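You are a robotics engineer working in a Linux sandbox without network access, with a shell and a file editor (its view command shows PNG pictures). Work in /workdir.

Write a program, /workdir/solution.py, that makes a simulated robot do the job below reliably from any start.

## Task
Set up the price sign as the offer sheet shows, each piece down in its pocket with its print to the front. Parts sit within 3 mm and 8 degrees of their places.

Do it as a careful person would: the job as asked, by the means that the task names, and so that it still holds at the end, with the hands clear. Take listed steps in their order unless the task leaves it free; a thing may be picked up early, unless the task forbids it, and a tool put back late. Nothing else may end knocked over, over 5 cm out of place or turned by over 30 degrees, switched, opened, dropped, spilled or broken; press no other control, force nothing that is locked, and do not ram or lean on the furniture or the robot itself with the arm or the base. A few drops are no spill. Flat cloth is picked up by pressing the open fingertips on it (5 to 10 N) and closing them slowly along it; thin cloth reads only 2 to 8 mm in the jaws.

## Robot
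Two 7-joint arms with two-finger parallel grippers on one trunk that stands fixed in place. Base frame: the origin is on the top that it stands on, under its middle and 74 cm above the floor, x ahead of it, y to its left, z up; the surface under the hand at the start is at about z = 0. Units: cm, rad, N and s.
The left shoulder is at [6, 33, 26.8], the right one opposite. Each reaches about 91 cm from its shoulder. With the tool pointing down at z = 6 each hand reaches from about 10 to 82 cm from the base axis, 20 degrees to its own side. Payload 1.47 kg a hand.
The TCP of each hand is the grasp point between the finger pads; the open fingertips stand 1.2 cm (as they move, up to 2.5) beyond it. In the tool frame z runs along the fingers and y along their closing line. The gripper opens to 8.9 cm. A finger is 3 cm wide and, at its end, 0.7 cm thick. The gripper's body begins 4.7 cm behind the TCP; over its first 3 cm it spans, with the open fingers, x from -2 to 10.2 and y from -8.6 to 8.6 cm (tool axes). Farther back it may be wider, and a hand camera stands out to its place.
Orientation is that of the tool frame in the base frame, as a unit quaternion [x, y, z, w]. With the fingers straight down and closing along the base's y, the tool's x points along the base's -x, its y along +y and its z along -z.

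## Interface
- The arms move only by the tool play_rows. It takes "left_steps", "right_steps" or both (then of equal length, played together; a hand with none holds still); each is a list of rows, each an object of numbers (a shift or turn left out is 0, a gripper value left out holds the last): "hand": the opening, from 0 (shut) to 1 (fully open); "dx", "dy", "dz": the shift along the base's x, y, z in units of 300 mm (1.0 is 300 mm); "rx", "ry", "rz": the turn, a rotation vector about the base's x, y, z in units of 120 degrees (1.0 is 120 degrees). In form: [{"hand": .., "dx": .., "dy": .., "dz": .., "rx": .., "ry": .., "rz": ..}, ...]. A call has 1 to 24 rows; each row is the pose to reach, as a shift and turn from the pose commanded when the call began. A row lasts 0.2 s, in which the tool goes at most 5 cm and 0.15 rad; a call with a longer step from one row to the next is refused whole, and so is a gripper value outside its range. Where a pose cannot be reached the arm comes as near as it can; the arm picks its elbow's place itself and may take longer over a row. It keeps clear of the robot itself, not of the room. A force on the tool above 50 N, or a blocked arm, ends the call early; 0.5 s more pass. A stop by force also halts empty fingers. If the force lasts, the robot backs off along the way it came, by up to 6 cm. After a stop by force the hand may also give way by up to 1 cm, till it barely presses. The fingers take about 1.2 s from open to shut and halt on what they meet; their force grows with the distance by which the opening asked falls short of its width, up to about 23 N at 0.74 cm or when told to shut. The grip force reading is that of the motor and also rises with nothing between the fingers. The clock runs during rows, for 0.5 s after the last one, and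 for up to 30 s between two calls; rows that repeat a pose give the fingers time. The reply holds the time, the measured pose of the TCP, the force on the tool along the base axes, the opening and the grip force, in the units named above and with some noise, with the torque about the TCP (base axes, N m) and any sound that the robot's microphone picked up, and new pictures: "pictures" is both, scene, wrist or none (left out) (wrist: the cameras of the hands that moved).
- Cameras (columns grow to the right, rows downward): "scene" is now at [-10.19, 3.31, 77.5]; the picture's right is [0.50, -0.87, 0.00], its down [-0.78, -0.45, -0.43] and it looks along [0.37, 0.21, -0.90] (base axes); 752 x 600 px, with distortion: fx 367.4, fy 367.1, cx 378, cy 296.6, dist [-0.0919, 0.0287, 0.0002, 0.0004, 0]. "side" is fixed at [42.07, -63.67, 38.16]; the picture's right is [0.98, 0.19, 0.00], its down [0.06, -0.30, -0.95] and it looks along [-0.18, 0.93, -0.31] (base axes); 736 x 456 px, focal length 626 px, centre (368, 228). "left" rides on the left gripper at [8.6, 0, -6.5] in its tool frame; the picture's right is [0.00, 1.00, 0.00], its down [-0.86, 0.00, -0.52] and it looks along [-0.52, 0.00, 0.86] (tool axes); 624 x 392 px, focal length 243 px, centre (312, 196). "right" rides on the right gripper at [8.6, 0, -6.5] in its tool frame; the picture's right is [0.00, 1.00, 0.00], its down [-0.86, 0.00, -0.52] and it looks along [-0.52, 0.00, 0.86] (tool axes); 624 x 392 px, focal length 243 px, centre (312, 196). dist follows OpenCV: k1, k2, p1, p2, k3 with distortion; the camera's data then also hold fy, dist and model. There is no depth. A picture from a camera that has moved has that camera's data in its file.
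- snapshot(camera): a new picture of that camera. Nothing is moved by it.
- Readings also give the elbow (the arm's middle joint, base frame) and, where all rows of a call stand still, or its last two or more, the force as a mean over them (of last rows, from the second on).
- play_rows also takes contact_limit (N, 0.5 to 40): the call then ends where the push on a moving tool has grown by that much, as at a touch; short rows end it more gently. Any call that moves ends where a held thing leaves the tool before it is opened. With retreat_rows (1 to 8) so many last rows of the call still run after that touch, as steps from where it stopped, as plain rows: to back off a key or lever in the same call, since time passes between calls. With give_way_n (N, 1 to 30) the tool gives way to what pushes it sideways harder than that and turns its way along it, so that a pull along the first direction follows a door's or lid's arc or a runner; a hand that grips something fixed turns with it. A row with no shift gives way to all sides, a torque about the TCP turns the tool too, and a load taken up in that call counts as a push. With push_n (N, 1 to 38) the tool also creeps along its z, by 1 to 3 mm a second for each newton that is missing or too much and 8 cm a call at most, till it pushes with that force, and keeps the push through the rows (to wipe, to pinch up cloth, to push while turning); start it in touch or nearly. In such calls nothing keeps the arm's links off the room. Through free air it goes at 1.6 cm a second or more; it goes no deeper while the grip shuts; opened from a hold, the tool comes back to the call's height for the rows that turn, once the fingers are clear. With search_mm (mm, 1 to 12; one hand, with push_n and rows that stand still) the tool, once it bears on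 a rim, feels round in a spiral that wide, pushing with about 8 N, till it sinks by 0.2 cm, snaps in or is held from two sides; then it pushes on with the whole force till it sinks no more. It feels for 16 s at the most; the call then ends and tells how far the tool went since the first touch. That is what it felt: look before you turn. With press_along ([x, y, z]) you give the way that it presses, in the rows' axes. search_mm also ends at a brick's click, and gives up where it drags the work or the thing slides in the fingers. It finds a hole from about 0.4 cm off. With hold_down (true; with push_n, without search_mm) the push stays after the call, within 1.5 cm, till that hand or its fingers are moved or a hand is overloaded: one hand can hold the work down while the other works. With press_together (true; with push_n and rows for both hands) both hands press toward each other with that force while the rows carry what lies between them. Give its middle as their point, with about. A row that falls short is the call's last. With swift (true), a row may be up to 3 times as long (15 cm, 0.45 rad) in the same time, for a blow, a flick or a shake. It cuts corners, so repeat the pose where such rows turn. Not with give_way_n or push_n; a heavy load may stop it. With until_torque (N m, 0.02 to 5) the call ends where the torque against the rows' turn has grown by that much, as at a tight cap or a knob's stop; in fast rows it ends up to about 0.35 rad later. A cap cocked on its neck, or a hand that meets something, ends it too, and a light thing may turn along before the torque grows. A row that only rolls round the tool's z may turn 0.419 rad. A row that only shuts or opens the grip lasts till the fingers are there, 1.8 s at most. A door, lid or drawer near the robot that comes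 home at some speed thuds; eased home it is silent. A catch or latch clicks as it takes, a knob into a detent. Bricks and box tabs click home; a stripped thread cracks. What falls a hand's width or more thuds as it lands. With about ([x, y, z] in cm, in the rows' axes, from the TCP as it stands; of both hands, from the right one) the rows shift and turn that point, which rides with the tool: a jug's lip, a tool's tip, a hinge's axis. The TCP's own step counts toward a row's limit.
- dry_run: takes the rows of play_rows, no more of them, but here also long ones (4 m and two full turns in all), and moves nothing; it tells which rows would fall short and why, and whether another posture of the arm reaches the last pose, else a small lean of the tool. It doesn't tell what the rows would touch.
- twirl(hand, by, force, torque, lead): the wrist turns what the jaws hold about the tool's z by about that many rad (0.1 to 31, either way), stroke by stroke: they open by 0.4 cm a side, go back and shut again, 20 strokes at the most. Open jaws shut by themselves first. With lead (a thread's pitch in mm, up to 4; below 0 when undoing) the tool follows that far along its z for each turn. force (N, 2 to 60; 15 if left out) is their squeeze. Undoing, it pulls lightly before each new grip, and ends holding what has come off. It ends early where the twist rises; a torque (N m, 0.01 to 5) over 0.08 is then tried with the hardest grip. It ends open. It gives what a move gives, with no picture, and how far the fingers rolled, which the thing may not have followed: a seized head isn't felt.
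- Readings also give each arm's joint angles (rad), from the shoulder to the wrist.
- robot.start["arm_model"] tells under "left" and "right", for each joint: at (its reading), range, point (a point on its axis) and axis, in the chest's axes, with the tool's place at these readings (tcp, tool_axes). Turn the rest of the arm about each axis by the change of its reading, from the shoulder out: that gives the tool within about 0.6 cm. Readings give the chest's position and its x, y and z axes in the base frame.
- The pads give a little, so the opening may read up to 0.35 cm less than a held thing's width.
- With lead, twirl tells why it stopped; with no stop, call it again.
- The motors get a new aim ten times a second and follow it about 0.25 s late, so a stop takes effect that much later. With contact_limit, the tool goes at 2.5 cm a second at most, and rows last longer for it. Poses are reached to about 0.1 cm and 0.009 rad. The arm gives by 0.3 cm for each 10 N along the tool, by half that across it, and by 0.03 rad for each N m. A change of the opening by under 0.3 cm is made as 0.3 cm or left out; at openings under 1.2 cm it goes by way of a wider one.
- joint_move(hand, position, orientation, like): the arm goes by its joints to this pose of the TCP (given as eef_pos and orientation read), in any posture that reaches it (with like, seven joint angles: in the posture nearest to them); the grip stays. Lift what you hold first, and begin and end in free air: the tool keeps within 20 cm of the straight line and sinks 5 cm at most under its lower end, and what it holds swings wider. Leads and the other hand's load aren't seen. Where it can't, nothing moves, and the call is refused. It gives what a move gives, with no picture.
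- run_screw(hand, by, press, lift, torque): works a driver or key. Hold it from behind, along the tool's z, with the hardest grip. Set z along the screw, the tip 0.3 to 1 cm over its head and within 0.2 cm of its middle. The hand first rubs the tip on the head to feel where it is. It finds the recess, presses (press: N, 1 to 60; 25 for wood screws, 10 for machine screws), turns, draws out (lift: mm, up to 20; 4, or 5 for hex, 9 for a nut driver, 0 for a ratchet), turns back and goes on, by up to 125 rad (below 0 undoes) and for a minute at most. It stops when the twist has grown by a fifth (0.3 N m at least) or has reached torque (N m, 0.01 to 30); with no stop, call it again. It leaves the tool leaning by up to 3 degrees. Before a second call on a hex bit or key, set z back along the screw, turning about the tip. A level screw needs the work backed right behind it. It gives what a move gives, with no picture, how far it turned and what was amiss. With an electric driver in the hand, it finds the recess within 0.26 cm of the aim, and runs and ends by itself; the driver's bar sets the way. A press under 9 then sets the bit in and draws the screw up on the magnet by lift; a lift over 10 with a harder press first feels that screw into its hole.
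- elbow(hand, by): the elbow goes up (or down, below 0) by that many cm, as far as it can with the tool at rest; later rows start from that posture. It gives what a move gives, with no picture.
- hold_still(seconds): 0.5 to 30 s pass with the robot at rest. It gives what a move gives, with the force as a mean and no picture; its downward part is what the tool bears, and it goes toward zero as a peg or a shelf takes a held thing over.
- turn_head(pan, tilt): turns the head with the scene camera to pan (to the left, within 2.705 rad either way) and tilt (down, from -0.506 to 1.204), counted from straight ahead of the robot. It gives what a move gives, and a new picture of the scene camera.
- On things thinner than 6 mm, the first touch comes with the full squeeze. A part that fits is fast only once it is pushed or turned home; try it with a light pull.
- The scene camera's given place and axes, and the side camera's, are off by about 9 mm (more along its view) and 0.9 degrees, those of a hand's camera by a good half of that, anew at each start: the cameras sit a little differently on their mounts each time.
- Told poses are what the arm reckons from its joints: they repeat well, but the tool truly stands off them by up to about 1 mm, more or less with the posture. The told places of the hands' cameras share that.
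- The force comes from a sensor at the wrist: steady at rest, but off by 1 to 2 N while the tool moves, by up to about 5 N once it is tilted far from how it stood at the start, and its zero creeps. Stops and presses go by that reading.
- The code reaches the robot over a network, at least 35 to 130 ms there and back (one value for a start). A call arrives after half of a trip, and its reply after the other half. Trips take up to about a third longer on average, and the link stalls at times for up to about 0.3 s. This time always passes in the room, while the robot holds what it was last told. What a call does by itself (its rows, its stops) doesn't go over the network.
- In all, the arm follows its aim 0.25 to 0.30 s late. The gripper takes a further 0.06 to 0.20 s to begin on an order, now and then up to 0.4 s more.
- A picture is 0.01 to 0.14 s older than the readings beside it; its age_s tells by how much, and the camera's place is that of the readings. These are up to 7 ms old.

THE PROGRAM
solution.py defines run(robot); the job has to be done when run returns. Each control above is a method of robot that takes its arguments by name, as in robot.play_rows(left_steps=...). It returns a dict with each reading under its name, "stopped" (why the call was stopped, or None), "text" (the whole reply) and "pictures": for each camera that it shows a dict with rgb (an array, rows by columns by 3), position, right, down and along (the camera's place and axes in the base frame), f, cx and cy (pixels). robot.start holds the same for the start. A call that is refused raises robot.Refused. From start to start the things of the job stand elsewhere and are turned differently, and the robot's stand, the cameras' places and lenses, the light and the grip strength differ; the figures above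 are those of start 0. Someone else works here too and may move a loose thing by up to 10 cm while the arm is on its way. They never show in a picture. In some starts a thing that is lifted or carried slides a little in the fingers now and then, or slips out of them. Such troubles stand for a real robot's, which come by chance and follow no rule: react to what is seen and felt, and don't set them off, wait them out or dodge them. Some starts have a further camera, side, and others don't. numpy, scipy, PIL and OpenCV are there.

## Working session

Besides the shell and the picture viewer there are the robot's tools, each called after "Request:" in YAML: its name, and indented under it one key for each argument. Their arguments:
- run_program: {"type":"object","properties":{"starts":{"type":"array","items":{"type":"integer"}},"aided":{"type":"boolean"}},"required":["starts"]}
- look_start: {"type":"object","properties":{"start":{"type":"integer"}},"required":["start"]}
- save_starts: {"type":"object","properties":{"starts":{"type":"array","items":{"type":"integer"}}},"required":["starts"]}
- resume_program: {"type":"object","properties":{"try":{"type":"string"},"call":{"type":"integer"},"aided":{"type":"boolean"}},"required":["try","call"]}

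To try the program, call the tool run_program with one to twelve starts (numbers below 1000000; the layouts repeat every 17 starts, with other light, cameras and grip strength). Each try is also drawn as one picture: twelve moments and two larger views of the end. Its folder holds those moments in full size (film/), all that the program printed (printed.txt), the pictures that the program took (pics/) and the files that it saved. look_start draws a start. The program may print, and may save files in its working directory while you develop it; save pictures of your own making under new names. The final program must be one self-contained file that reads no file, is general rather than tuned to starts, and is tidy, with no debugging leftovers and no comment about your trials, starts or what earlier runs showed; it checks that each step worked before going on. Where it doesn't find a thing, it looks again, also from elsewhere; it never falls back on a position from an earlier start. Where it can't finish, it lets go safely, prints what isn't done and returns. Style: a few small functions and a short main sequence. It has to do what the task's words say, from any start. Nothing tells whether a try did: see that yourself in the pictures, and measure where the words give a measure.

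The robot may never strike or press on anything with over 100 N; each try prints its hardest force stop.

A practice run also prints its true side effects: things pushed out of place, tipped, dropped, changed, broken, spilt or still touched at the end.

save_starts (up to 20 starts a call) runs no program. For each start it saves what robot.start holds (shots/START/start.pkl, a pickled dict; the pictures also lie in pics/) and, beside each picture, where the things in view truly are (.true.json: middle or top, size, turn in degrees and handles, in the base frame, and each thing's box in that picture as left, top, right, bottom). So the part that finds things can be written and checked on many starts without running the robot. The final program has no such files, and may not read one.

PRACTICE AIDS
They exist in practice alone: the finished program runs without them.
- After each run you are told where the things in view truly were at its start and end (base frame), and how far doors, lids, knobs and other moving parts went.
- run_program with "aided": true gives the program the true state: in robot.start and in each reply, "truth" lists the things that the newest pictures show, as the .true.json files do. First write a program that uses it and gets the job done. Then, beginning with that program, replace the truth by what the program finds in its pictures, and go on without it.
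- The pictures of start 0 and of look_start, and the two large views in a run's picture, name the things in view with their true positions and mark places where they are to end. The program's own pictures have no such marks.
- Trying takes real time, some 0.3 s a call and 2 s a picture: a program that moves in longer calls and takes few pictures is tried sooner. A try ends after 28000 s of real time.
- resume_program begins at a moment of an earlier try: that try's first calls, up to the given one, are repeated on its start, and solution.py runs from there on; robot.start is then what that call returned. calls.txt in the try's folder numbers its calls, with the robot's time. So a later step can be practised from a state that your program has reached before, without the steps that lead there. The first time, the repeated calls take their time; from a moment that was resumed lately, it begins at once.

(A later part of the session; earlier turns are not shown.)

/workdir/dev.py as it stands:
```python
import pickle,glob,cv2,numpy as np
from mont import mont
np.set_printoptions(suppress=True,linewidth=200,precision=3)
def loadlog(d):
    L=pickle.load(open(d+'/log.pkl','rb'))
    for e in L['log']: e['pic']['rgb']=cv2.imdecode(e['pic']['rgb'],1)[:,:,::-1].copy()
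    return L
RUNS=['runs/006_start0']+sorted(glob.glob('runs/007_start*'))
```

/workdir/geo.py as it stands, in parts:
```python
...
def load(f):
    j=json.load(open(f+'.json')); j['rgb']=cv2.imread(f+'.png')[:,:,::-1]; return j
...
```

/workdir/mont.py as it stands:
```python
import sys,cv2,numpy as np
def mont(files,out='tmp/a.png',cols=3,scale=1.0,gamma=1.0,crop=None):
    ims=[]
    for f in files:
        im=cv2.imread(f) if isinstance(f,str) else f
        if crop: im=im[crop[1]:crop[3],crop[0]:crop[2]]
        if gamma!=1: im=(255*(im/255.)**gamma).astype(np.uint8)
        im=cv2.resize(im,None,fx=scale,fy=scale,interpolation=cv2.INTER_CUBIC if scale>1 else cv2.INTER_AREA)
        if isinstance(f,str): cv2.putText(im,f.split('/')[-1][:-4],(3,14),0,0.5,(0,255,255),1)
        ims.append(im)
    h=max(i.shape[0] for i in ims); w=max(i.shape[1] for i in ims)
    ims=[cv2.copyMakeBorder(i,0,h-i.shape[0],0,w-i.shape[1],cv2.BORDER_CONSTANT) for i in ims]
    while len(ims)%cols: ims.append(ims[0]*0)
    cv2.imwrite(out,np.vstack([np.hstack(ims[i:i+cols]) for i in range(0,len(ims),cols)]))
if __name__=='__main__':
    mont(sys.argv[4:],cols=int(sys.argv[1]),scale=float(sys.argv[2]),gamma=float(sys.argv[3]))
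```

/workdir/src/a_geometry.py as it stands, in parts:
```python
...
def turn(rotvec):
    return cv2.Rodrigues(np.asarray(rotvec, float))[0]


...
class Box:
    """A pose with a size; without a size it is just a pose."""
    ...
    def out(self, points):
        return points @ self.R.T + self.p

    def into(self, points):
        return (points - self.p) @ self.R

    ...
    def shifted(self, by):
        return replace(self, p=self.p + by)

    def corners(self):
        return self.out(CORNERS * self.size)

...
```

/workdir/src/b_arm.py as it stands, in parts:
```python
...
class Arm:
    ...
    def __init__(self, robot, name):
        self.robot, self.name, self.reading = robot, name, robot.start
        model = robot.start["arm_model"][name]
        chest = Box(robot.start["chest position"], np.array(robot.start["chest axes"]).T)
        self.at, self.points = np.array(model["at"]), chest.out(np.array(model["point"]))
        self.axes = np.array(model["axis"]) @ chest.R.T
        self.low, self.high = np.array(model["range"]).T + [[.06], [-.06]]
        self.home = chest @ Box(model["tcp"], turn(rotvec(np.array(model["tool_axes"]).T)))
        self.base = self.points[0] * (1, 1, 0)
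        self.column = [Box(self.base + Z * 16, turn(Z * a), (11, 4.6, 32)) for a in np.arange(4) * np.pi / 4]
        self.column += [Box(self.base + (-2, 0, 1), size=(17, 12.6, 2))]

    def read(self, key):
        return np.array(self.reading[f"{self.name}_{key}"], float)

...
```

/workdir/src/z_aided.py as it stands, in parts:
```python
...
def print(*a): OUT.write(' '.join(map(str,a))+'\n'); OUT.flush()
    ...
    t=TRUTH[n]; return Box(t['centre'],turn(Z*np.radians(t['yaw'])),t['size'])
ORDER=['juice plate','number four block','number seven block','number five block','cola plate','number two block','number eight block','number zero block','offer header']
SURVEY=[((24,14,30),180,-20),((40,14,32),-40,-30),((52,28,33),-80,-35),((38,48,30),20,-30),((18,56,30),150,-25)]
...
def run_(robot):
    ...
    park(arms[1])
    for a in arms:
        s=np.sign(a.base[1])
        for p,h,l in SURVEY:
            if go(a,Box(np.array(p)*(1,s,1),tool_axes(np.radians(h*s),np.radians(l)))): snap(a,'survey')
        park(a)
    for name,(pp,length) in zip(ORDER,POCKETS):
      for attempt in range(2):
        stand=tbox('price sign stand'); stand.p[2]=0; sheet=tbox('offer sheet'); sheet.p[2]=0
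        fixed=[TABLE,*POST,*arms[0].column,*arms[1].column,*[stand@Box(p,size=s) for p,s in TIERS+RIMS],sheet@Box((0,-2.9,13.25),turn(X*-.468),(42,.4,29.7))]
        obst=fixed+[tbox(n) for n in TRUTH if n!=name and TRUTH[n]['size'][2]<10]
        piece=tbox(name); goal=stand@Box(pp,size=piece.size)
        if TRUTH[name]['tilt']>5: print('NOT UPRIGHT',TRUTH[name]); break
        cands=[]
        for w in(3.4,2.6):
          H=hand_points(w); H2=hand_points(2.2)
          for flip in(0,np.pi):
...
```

View /workdir/tmp/a.png

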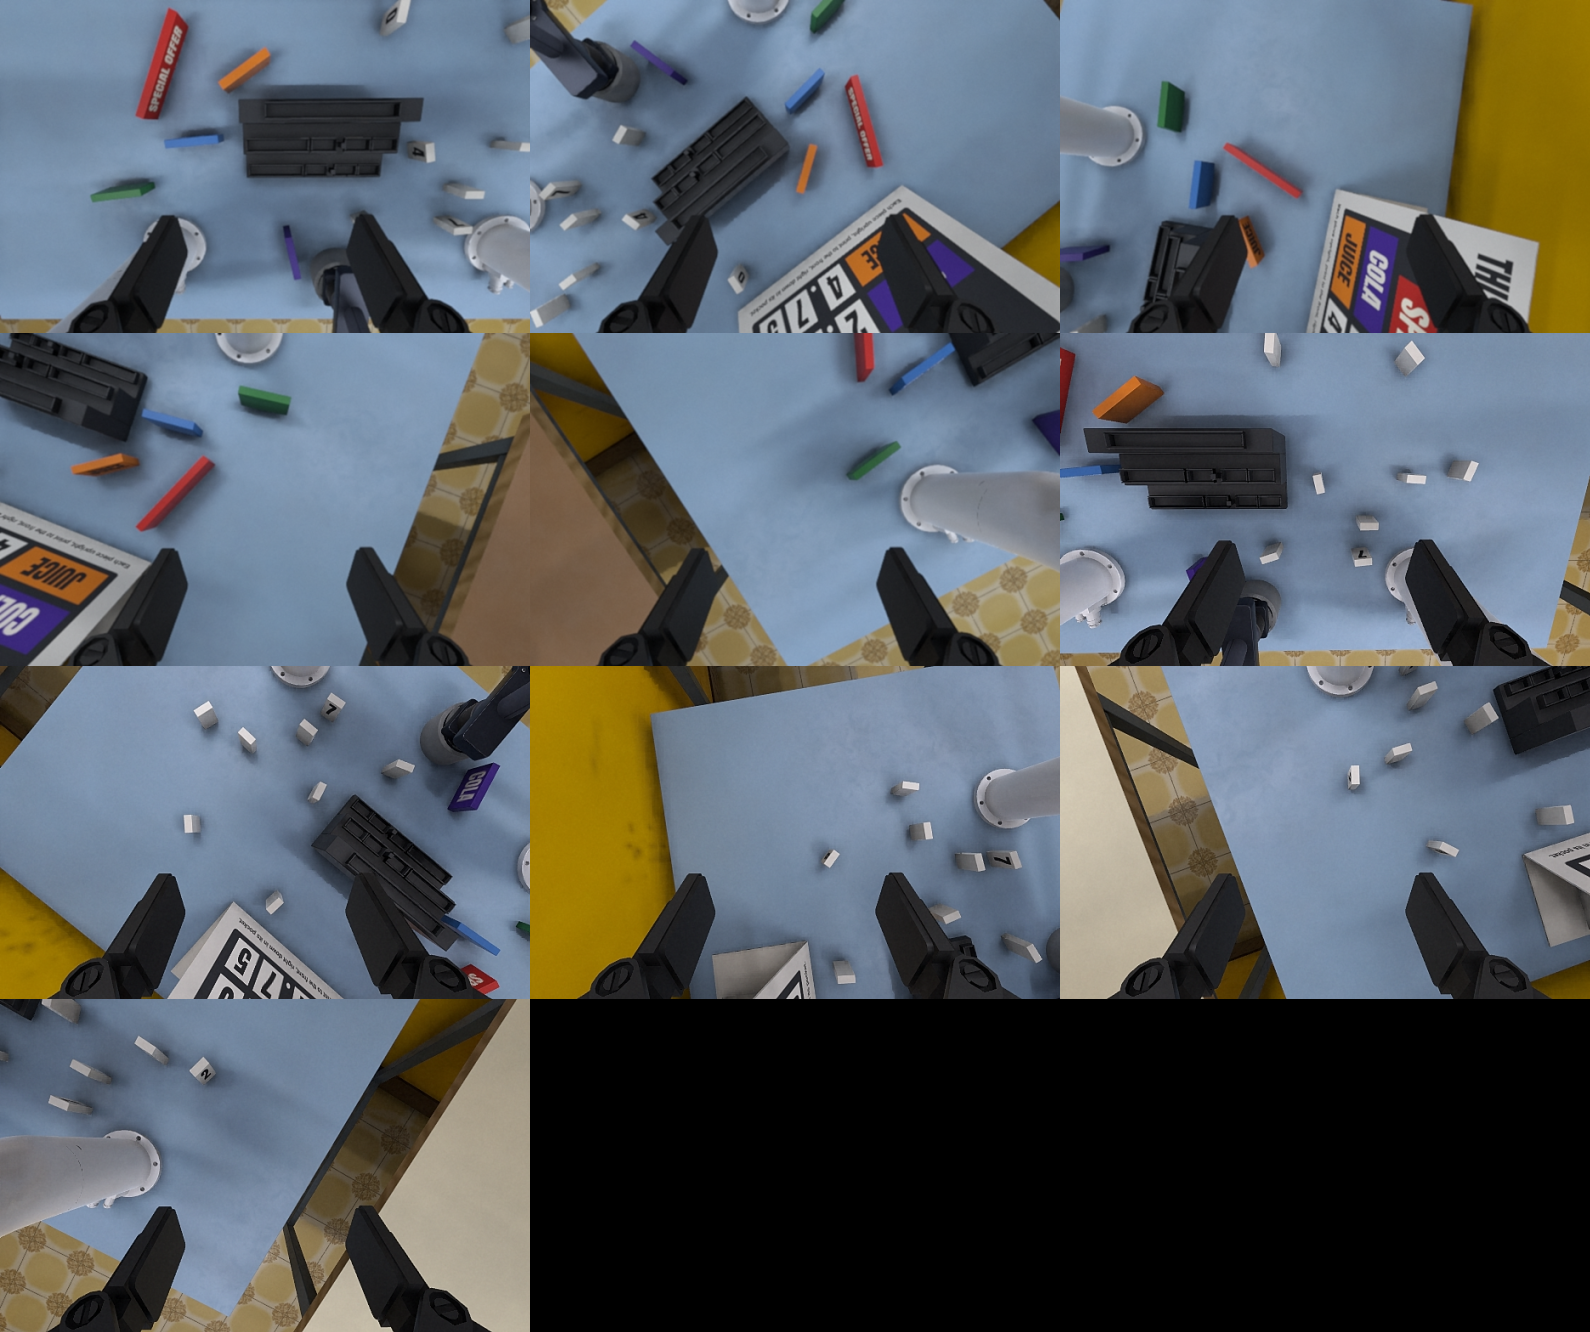

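```bash
cd /workdir && cat > t7.py <<'E'
from dev import *
import sys; sys.path.insert(0,'src')
from a_geometry import *
import matplotlib; matplotlib.use('Agg'); import matplotlib.pyplot as plt
def proj(pic,P):
    R=np.array([pic['right'],pic['down'],pic['along']]).T; q=(P-pic['position'])@R
    return q[:,:2]/q[:,2:]*pic['f']+[pic['cx']-.5,pic['cy']-.5],q[:,2]
S={}
for d in RUNS:
    L=loadlog(d)
    for e in L['log']:
        if e['tag']!='survey': continue
        pic=e['pic']; rgb=cv2.GaussianBlur(pic['rgb'],(0,0),.8).astype(float)
        blue=(rgb[...,2]>rgb[...,0]*1.15)&(rgb[...,2]>60)
        tab=np.median(rgb[blue],0)
        if e is L['log'][0] or e is L['log'][5]: print(d,e['arm'],tab, (tab/tab[1]).round(2))
        used=np.zeros(rgb.shape[:2],np.uint8)
        for t in e['truth']:
            B=Box(t['centre'],turn(Z*np.radians(t['yaw'])),t['size'])
            if 'stand' in t['name']: B=Box(t['centre'],B.R,(20,8,3)).shifted(Z*-3)
            uv,z=proj(pic,B.corners())
            if z.min()<3: continue
            m=np.zeros(rgb.shape[:2],np.uint8); cv2.fillConvexPoly(m,cv2.convexHull(uv.round().astype(np.int32)),1)
            used|=cv2.dilate(m,np.ones((15,15)))
            m=cv2.erode(m,np.ones((9,9))); m[245:]=0
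            if 'sheet' in t['name']: continue
            k='digit' if 'block' in t['name'] else t['name']
            px=rgb[m>0]
            if len(px): S.setdefault(k,[]).append(np.log((px[np.random.randint(len(px),size=min(60,len(px)))]+2)/tab))
        yy,xx=np.mgrid[:392,:624]; R=np.array([pic['right'],pic['down'],pic['along']]).T
        ray=np.stack([(xx-312)/pic['f'],(yy-196)/pic['f'],np.ones_like(xx)],-1)@R.T
        P=pic['position']-ray*(pic['position'][2]/ray[...,2:])
        m=(used==0)&(yy<240)&(P[...,0]>17)&(P[...,0]<62)&(abs(P[...,1])<48)
        px=rgb[m]
        if len(px): S.setdefault('table',[]).append(np.log((px[np.random.randint(len(px),size=300)]+2)/tab))
col={'table':'c','digit':'gray','offer header':'r','cola plate':'m','juice plate':'orange','water plate':'b','tea plate':'g','price sign stand':'k'}
fig,ax=plt.subplots(1,2,figsize=(16,8))
for k in col:
    v=np.vstack(S[k]); ax[0].scatter(v[:,0]-v[:,1],v[:,2]-v[:,1],s=1,c=col[k]); ax[1].scatter(v[:,2]-v[:,0],v.max(1),s=1,c=col[k])
ax[0].grid(); ax[1].grid(); plt.tight_layout(); plt.savefig('tmp/a.png',dpi=85)
E
python3 t7.py
```

```text
Traceback (most recent call last):
  File "/workdir/t7.py", line 4, in <module>
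    import matplotlib; matplotlib.use('Agg'); import matplotlib.pyplot as plt
    ^^^^^^^^^^^^^^^^^
ModuleNotFoundError: No module named 'matplotlib'
```

```bash
cd /workdir && python3 - <<'E'
s=open('t7.py').read()
s=s.replace("import matplotlib; matplotlib.use('Agg'); import matplotlib.pyplot as plt\n","")
s=s[:s.index("col={")]
s+='''
col={'table':(255,255,0),'digit':(128,128,128),'offer header':(0,0,255),'cola plate':(200,0,200),'juice plate':(0,140,255),'water plate':(255,0,0),'tea plate':(0,160,0),'price sign stand':(0,0,0)}
ims=[]
for f,xr,yr in((lambda v:(v[:,0]-v[:,1],v[:,2]-v[:,1]),(-1.5,2.5),(-2.5,1.5)),(lambda v:(v[:,2]-v[:,0],v.mean(1)),(-3,1.5),(-3,1))):
    im=np.full((600,600,3),255,np.uint8)
    tx=lambda x:((x-xr[0])/(xr[1]-xr[0])*600).astype(int).clip(0,599); ty=lambda y:(600-(y-yr[0])/(yr[1]-yr[0])*600).astype(int).clip(0,599)
    for g in np.arange(-3,3,.5):
        g=np.array([g]); im[:,tx(g)]=220; im[ty(g)]=220; cv2.putText(im,'%.1f'%g[0],(tx(g)[0],595),0,.4,(0,0,0)); cv2.putText(im,'%.1f'%g[0],(0,ty(g)[0]),0,.4,(0,0,0))
    for k in col:
        x,y=f(np.vstack(S[k])); im[ty(y),tx(x)]=col[k]
    ims.append(im)
mont(ims,cols=2)
for k in col:
    v=np.vstack(S[k]); print(k,*[np.percentile(x,[2,10,50,90,98]).round(2) for x in(v[:,0]-v[:,1],v[:,2]-v[:,1],v.mean(1))])
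'''
open('t7.py','w').write(s)
E
python3 t7.py
```

```text
runs/006_start0 left [ 90. 109. 136.] [0.83 1.   1.25]
runs/006_start0 right [116. 134. 165.] [0.87 1.   1.23]
runs/007_start1 left [121. 141. 168.] [0.86 1.   1.19]
runs/007_start1 right [133. 156. 187.] [0.85 1.   1.2 ]
runs/007_start2 left [125. 155. 188.] [0.81 1.   1.21]
runs/007_start2 right [118. 144. 171.] [0.82 1.   1.19]
runs/007_start3 left [112. 135. 161.] [0.83 1.   1.19]
runs/007_start3 right [120. 141. 166.] [0.85 1.   1.18]
runs/007_start4 left [121. 143. 173.] [0.85 1.   1.21]
runs/007_start4 right [128. 136. 153.] [0.94 1.   1.12]
runs/007_start5 left [118. 143. 175.] [0.83 1.   1.22]
runs/007_start5 right [106. 139. 173.] [0.76 1.   1.24]
runs/007_start6 left [107. 125. 152.] [0.86 1.   1.22]
runs/007_start6 right [ 99. 116. 138.] [0.85 1.   1.19]
runs/007_start7 left [118. 139. 165.] [0.85 1.   1.19]
runs/007_start7 right [101. 126. 155.] [0.8  1.   1.23]
runs/007_start8 left [ 92. 118. 147.] [0.78 1.   1.25]
runs/007_start8 right [ 88. 109. 139.] [0.81 1.   1.28]
table [-0.03 -0.02  0.    0.03  0.15] [-0.09 -0.02  0.    0.02  0.03] [-1.42 -0.36  0.01  0.12  0.18]
digit [0.05 0.12 0.16 0.19 0.2 ] [-0.19 -0.18 -0.15 -0.1  -0.02] [-1.16 -0.44  0.04  0.41  0.48]
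offer header [0.22 0.5  1.25 1.42 1.53] [-0.25 -0.21 -0.16 -0.02  0.02] [-1.51 -1.22 -0.64 -0.34 -0.08]
cola plate [0.12 0.21 0.4  0.51 0.56] [-0.07  0.3   0.75  0.87  1.  ] [-1.39 -1.23 -0.74 -0.46 -0.08]
juice plate [0.15 0.58 0.69 0.73 0.79] [-1.16 -1.04 -0.82 -0.46 -0.13] [-1.62 -1.15 -0.58 -0.16 -0.02]
water plate [-0.53 -0.45 -0.33 -0.19  0.01] [0.06 0.22 0.3  0.36 0.4 ] [-1.22 -0.99 -0.34 -0.17 -0.05]
tea plate [-0.68 -0.56 -0.38 -0.26 -0.2 ] [-0.61 -0.59 -0.49 -0.32 -0.22] [-1.31 -1.18 -0.61 -0.28 -0.17]
price sign stand [0.08 0.12 0.15 0.18 0.2 ] [-0.14 -0.12 -0.09 -0.06  0.  ] [-2.17 -1.54 -1.18 -0.97 -0.85]
```

View /workdir/tmp/a.png

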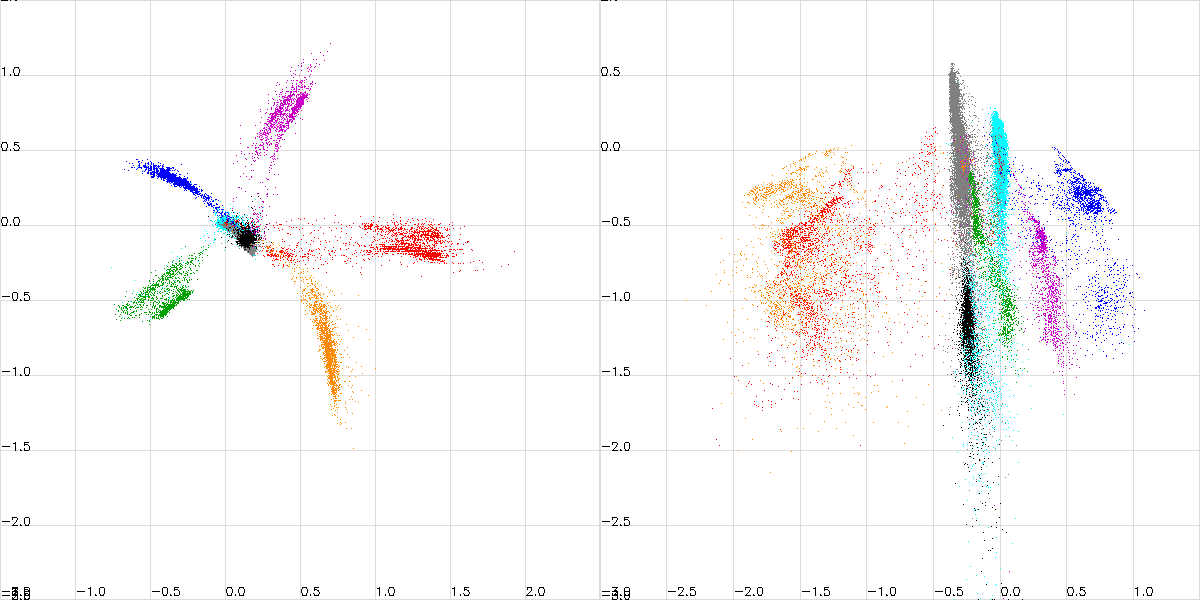

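```bash
cd /workdir && cat > t8.py <<'E'
from dev import *
import json
L=loadlog(RUNS[0])
ims=[e['pic']['rgb'][:,:,::-1].copy() for e in L['log'] if e['tag']=='final']
for d in RUNS[1:]:
    ims+=[e['pic']['rgb'][:,:,::-1].copy() for e in loadlog(d)['log'] if e['tag']=='final']
mont([ims[0],ims[2],ims[4],ims[6]],cols=2,scale=1.1)
for n in range(17):
    T={}
    for f in glob.glob(f'shots/{n}/pics/*.true.json'):
        for t in json.load(open(f))['things']: T[t['name']]=t
    print(n,*[(T[k]['centre'][:2],T[k]['yaw']) for k in('offer sheet','price sign stand') if k in T])
E
python3 t8.py
```

```text
0 ([67.8, 25.7], -84.0) ([32.0, 20.3], -90.0)
1 ([67.4, 7.2], -97.0) ([32.0, 5.3], -90.0)
2 ([65.7, -27.2], -101.0) ([32.0, -19.7], -90.0)
3 ([62.6, 8.6], -92.0) ([27.0, 5.3], -90.0)
4 ([67.1, 6.8], -87.0) ([32.0, 0.3], -90.0)
5 ([65.6, 0.6], -88.0) ([32.0, 5.3], -90.0)
6 ([59.3, 19.3], -91.0) ([32.0, 10.3], -90.0)
7 ([63.6, -3.0], -83.0) ([32.0, 0.3], -90.0)
8 ([67.9, -11.9], -89.0) ([32.0, -19.7], -90.0)
9 ([65.7, 18.9], -81.0) ([32.0, 10.3], -90.0)
10 ([67.8, 2.7], -86.0) ([32.0, -4.7], -90.0)
11 ([60.0, -21.9], -95.0) ([27.0, -14.7], -90.0)
12 ([62.2, -5.1], -100.0) ([27.0, -4.7], -90.0)
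13 ([65.4, 8.3], -87.0) ([32.0, 10.3], -90.0)
14 ([65.5, 1.0], -100.0) ([32.0, 0.3], -90.0)
15 ([59.9, -4.6], -94.0) ([27.0, 5.3], -90.0)
16 ([61.4, 17.8], -92.0) ([32.0, 10.3], -90.0)
```

View /workdir/tmp/a.png

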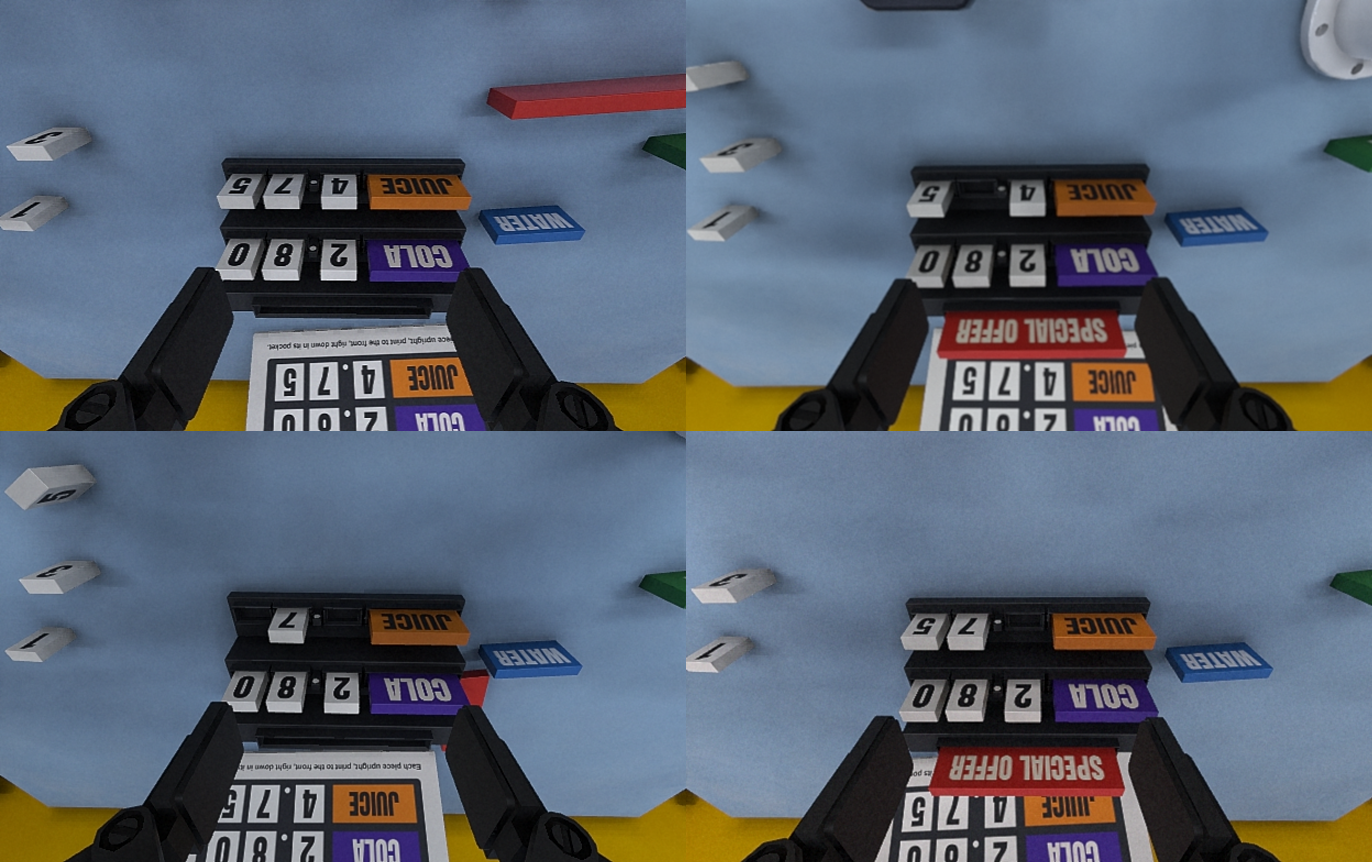

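```bash
cd /workdir && cat > t9.py <<'E'
from dev import *
import json,sys; sys.path.insert(0,'src')
from a_geometry import *
ims=[]
for n in (2,8,11,13):
    st=pickle.load(open(f'shots/{n}/start.pkl','rb'))
    T={}
    for f in glob.glob(f'shots/{n}/pics/*.true.json'):
        for t in json.load(open(f))['things']: T[t['name']]=t
    t=T['offer sheet']; S=Box(np.array(t['centre'])*(1,1,0),turn(Z*np.radians(t['yaw'])))@Box((0,-2.9,13.25),turn(X*-.468))
    pic=st['pictures']['scene']
    u,v=np.meshgrid(np.arange(-25,25,.08),np.arange(18,-18,-.08))
    P=S.out(np.stack([u,0*u,v],-1)).reshape(-1,3)
    R=np.array([pic['right'],pic['down'],pic['along']]).T; q=(P-pic['position'])@R
    uv=cv2.projectPoints(q,np.zeros(3),np.zeros(3),np.array([[pic['f'],0,pic['cx']],[0,pic['f'],pic['cy']],[0,0,1]]),np.array(pic.get('dist',[0]*5),float))[0].reshape(*u.shape,2).astype(np.float32)
    ims.append(cv2.remap(pic['rgb'][:,:,::-1],uv,None,cv2.INTER_CUBIC))
mont(ims,cols=2)
E
python3 t9.py
```

```text
(no output)
```

View /workdir/tmp/a.png

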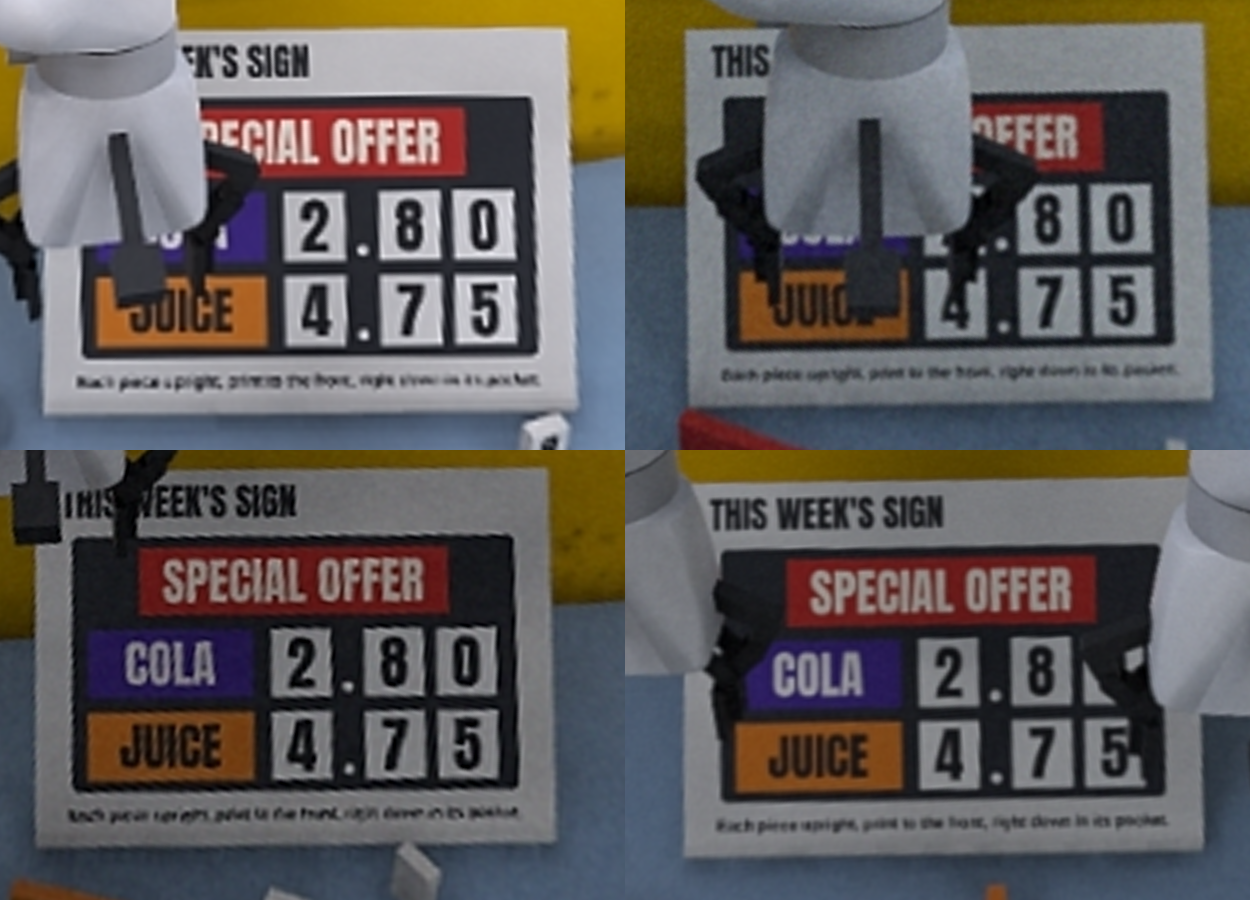

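```bash
cd /workdir
cat > t10.py <<'E'
from dev import *
import json,sys; sys.path.insert(0,'src')
from a_geometry import *
best={}
for d in RUNS:
  for e in loadlog(d)['log']:
    pic=e['pic']; R=np.array([pic['right'],pic['down'],pic['along']]).T
    for t in e['truth']:
        if t['size'][2]!=4.8 or t['tilt']>2 or t['centre'][2]>3: continue
        B=Box(t['centre'],turn(Z*np.radians(t['yaw'])),t['size'])
        c=B.into(np.array(pic['position']))
        if c[1]>-2: continue
        L=t['size'][0]/2+.5
        u,v=np.meshgrid(np.arange(-L,L,.04),np.arange(2.9,-2.9,-.04))
        q=(B.out(np.stack([u,0*u-.7,v],-1))-pic['position'])@R
        uv=(q[...,:2]/q[...,2:]*pic['f']+[311.5,195.5]).astype(np.float32)
        if q[...,2].min()<3 or uv.min()<0 or uv[...,0].max()>623 or uv[...,1].max()>245: continue
        J=np.array([uv[72,len(u[0])//2+1]-uv[72,len(u[0])//2],uv[73,len(u[0])//2]-uv[72,len(u[0])//2]])/.04
        s=np.linalg.svd(J)[1][1]
        best.setdefault(t['name'],[]).append((s,cv2.remap(pic['rgb'][:,:,::-1],uv,None,cv2.INTER_CUBIC)))
rows=[]
for k,v in sorted(best.items()):
    v.sort(key=lambda x:-x[0]); n=5 if 'block' in k else 2 if 'plate' in k else 1
    pick=[v[0]]+[min(v,key=lambda x:abs(x[0]-s)) for s in(7,5,4,3)]
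    print(k,[round(x[0],1) for x in pick[:n]])
    rows.append(np.hstack([x[1] for x in pick[:n]]))
mont(rows,cols=3,scale=.9)
E
python3 t10.py
```

```text
cola plate [np.float32(4.3), np.float32(4.3)]
juice plate [np.float32(5.4), np.float32(5.4)]
number eight block [np.float32(6.8), np.float32(6.8), np.float32(5.3), np.float32(3.9), np.float32(3.0)]
number five block [np.float32(11.5), np.float32(8.2), np.float32(3.5), np.float32(3.5), np.float32(3.0)]
number four block [np.float32(5.4), np.float32(5.4), np.float32(5.4), np.float32(4.5), np.float32(3.1)]
number one block [np.float32(1.5), np.float32(1.5), np.float32(1.5), np.float32(1.5), np.float32(1.5)]
number seven block [np.float32(5.7), np.float32(5.7), np.float32(4.7), np.float32(4.0), np.float32(3.1)]
number two block [np.float32(9.7), np.float32(6.7), np.float32(4.9), np.float32(3.6), np.float32(2.9)]
number zero block [np.float32(8.1), np.float32(6.7), np.float32(5.0), np.float32(4.0), np.float32(2.9)]
offer header [np.float32(5.6)]
water plate [np.float32(4.5), np.float32(4.5)]
```

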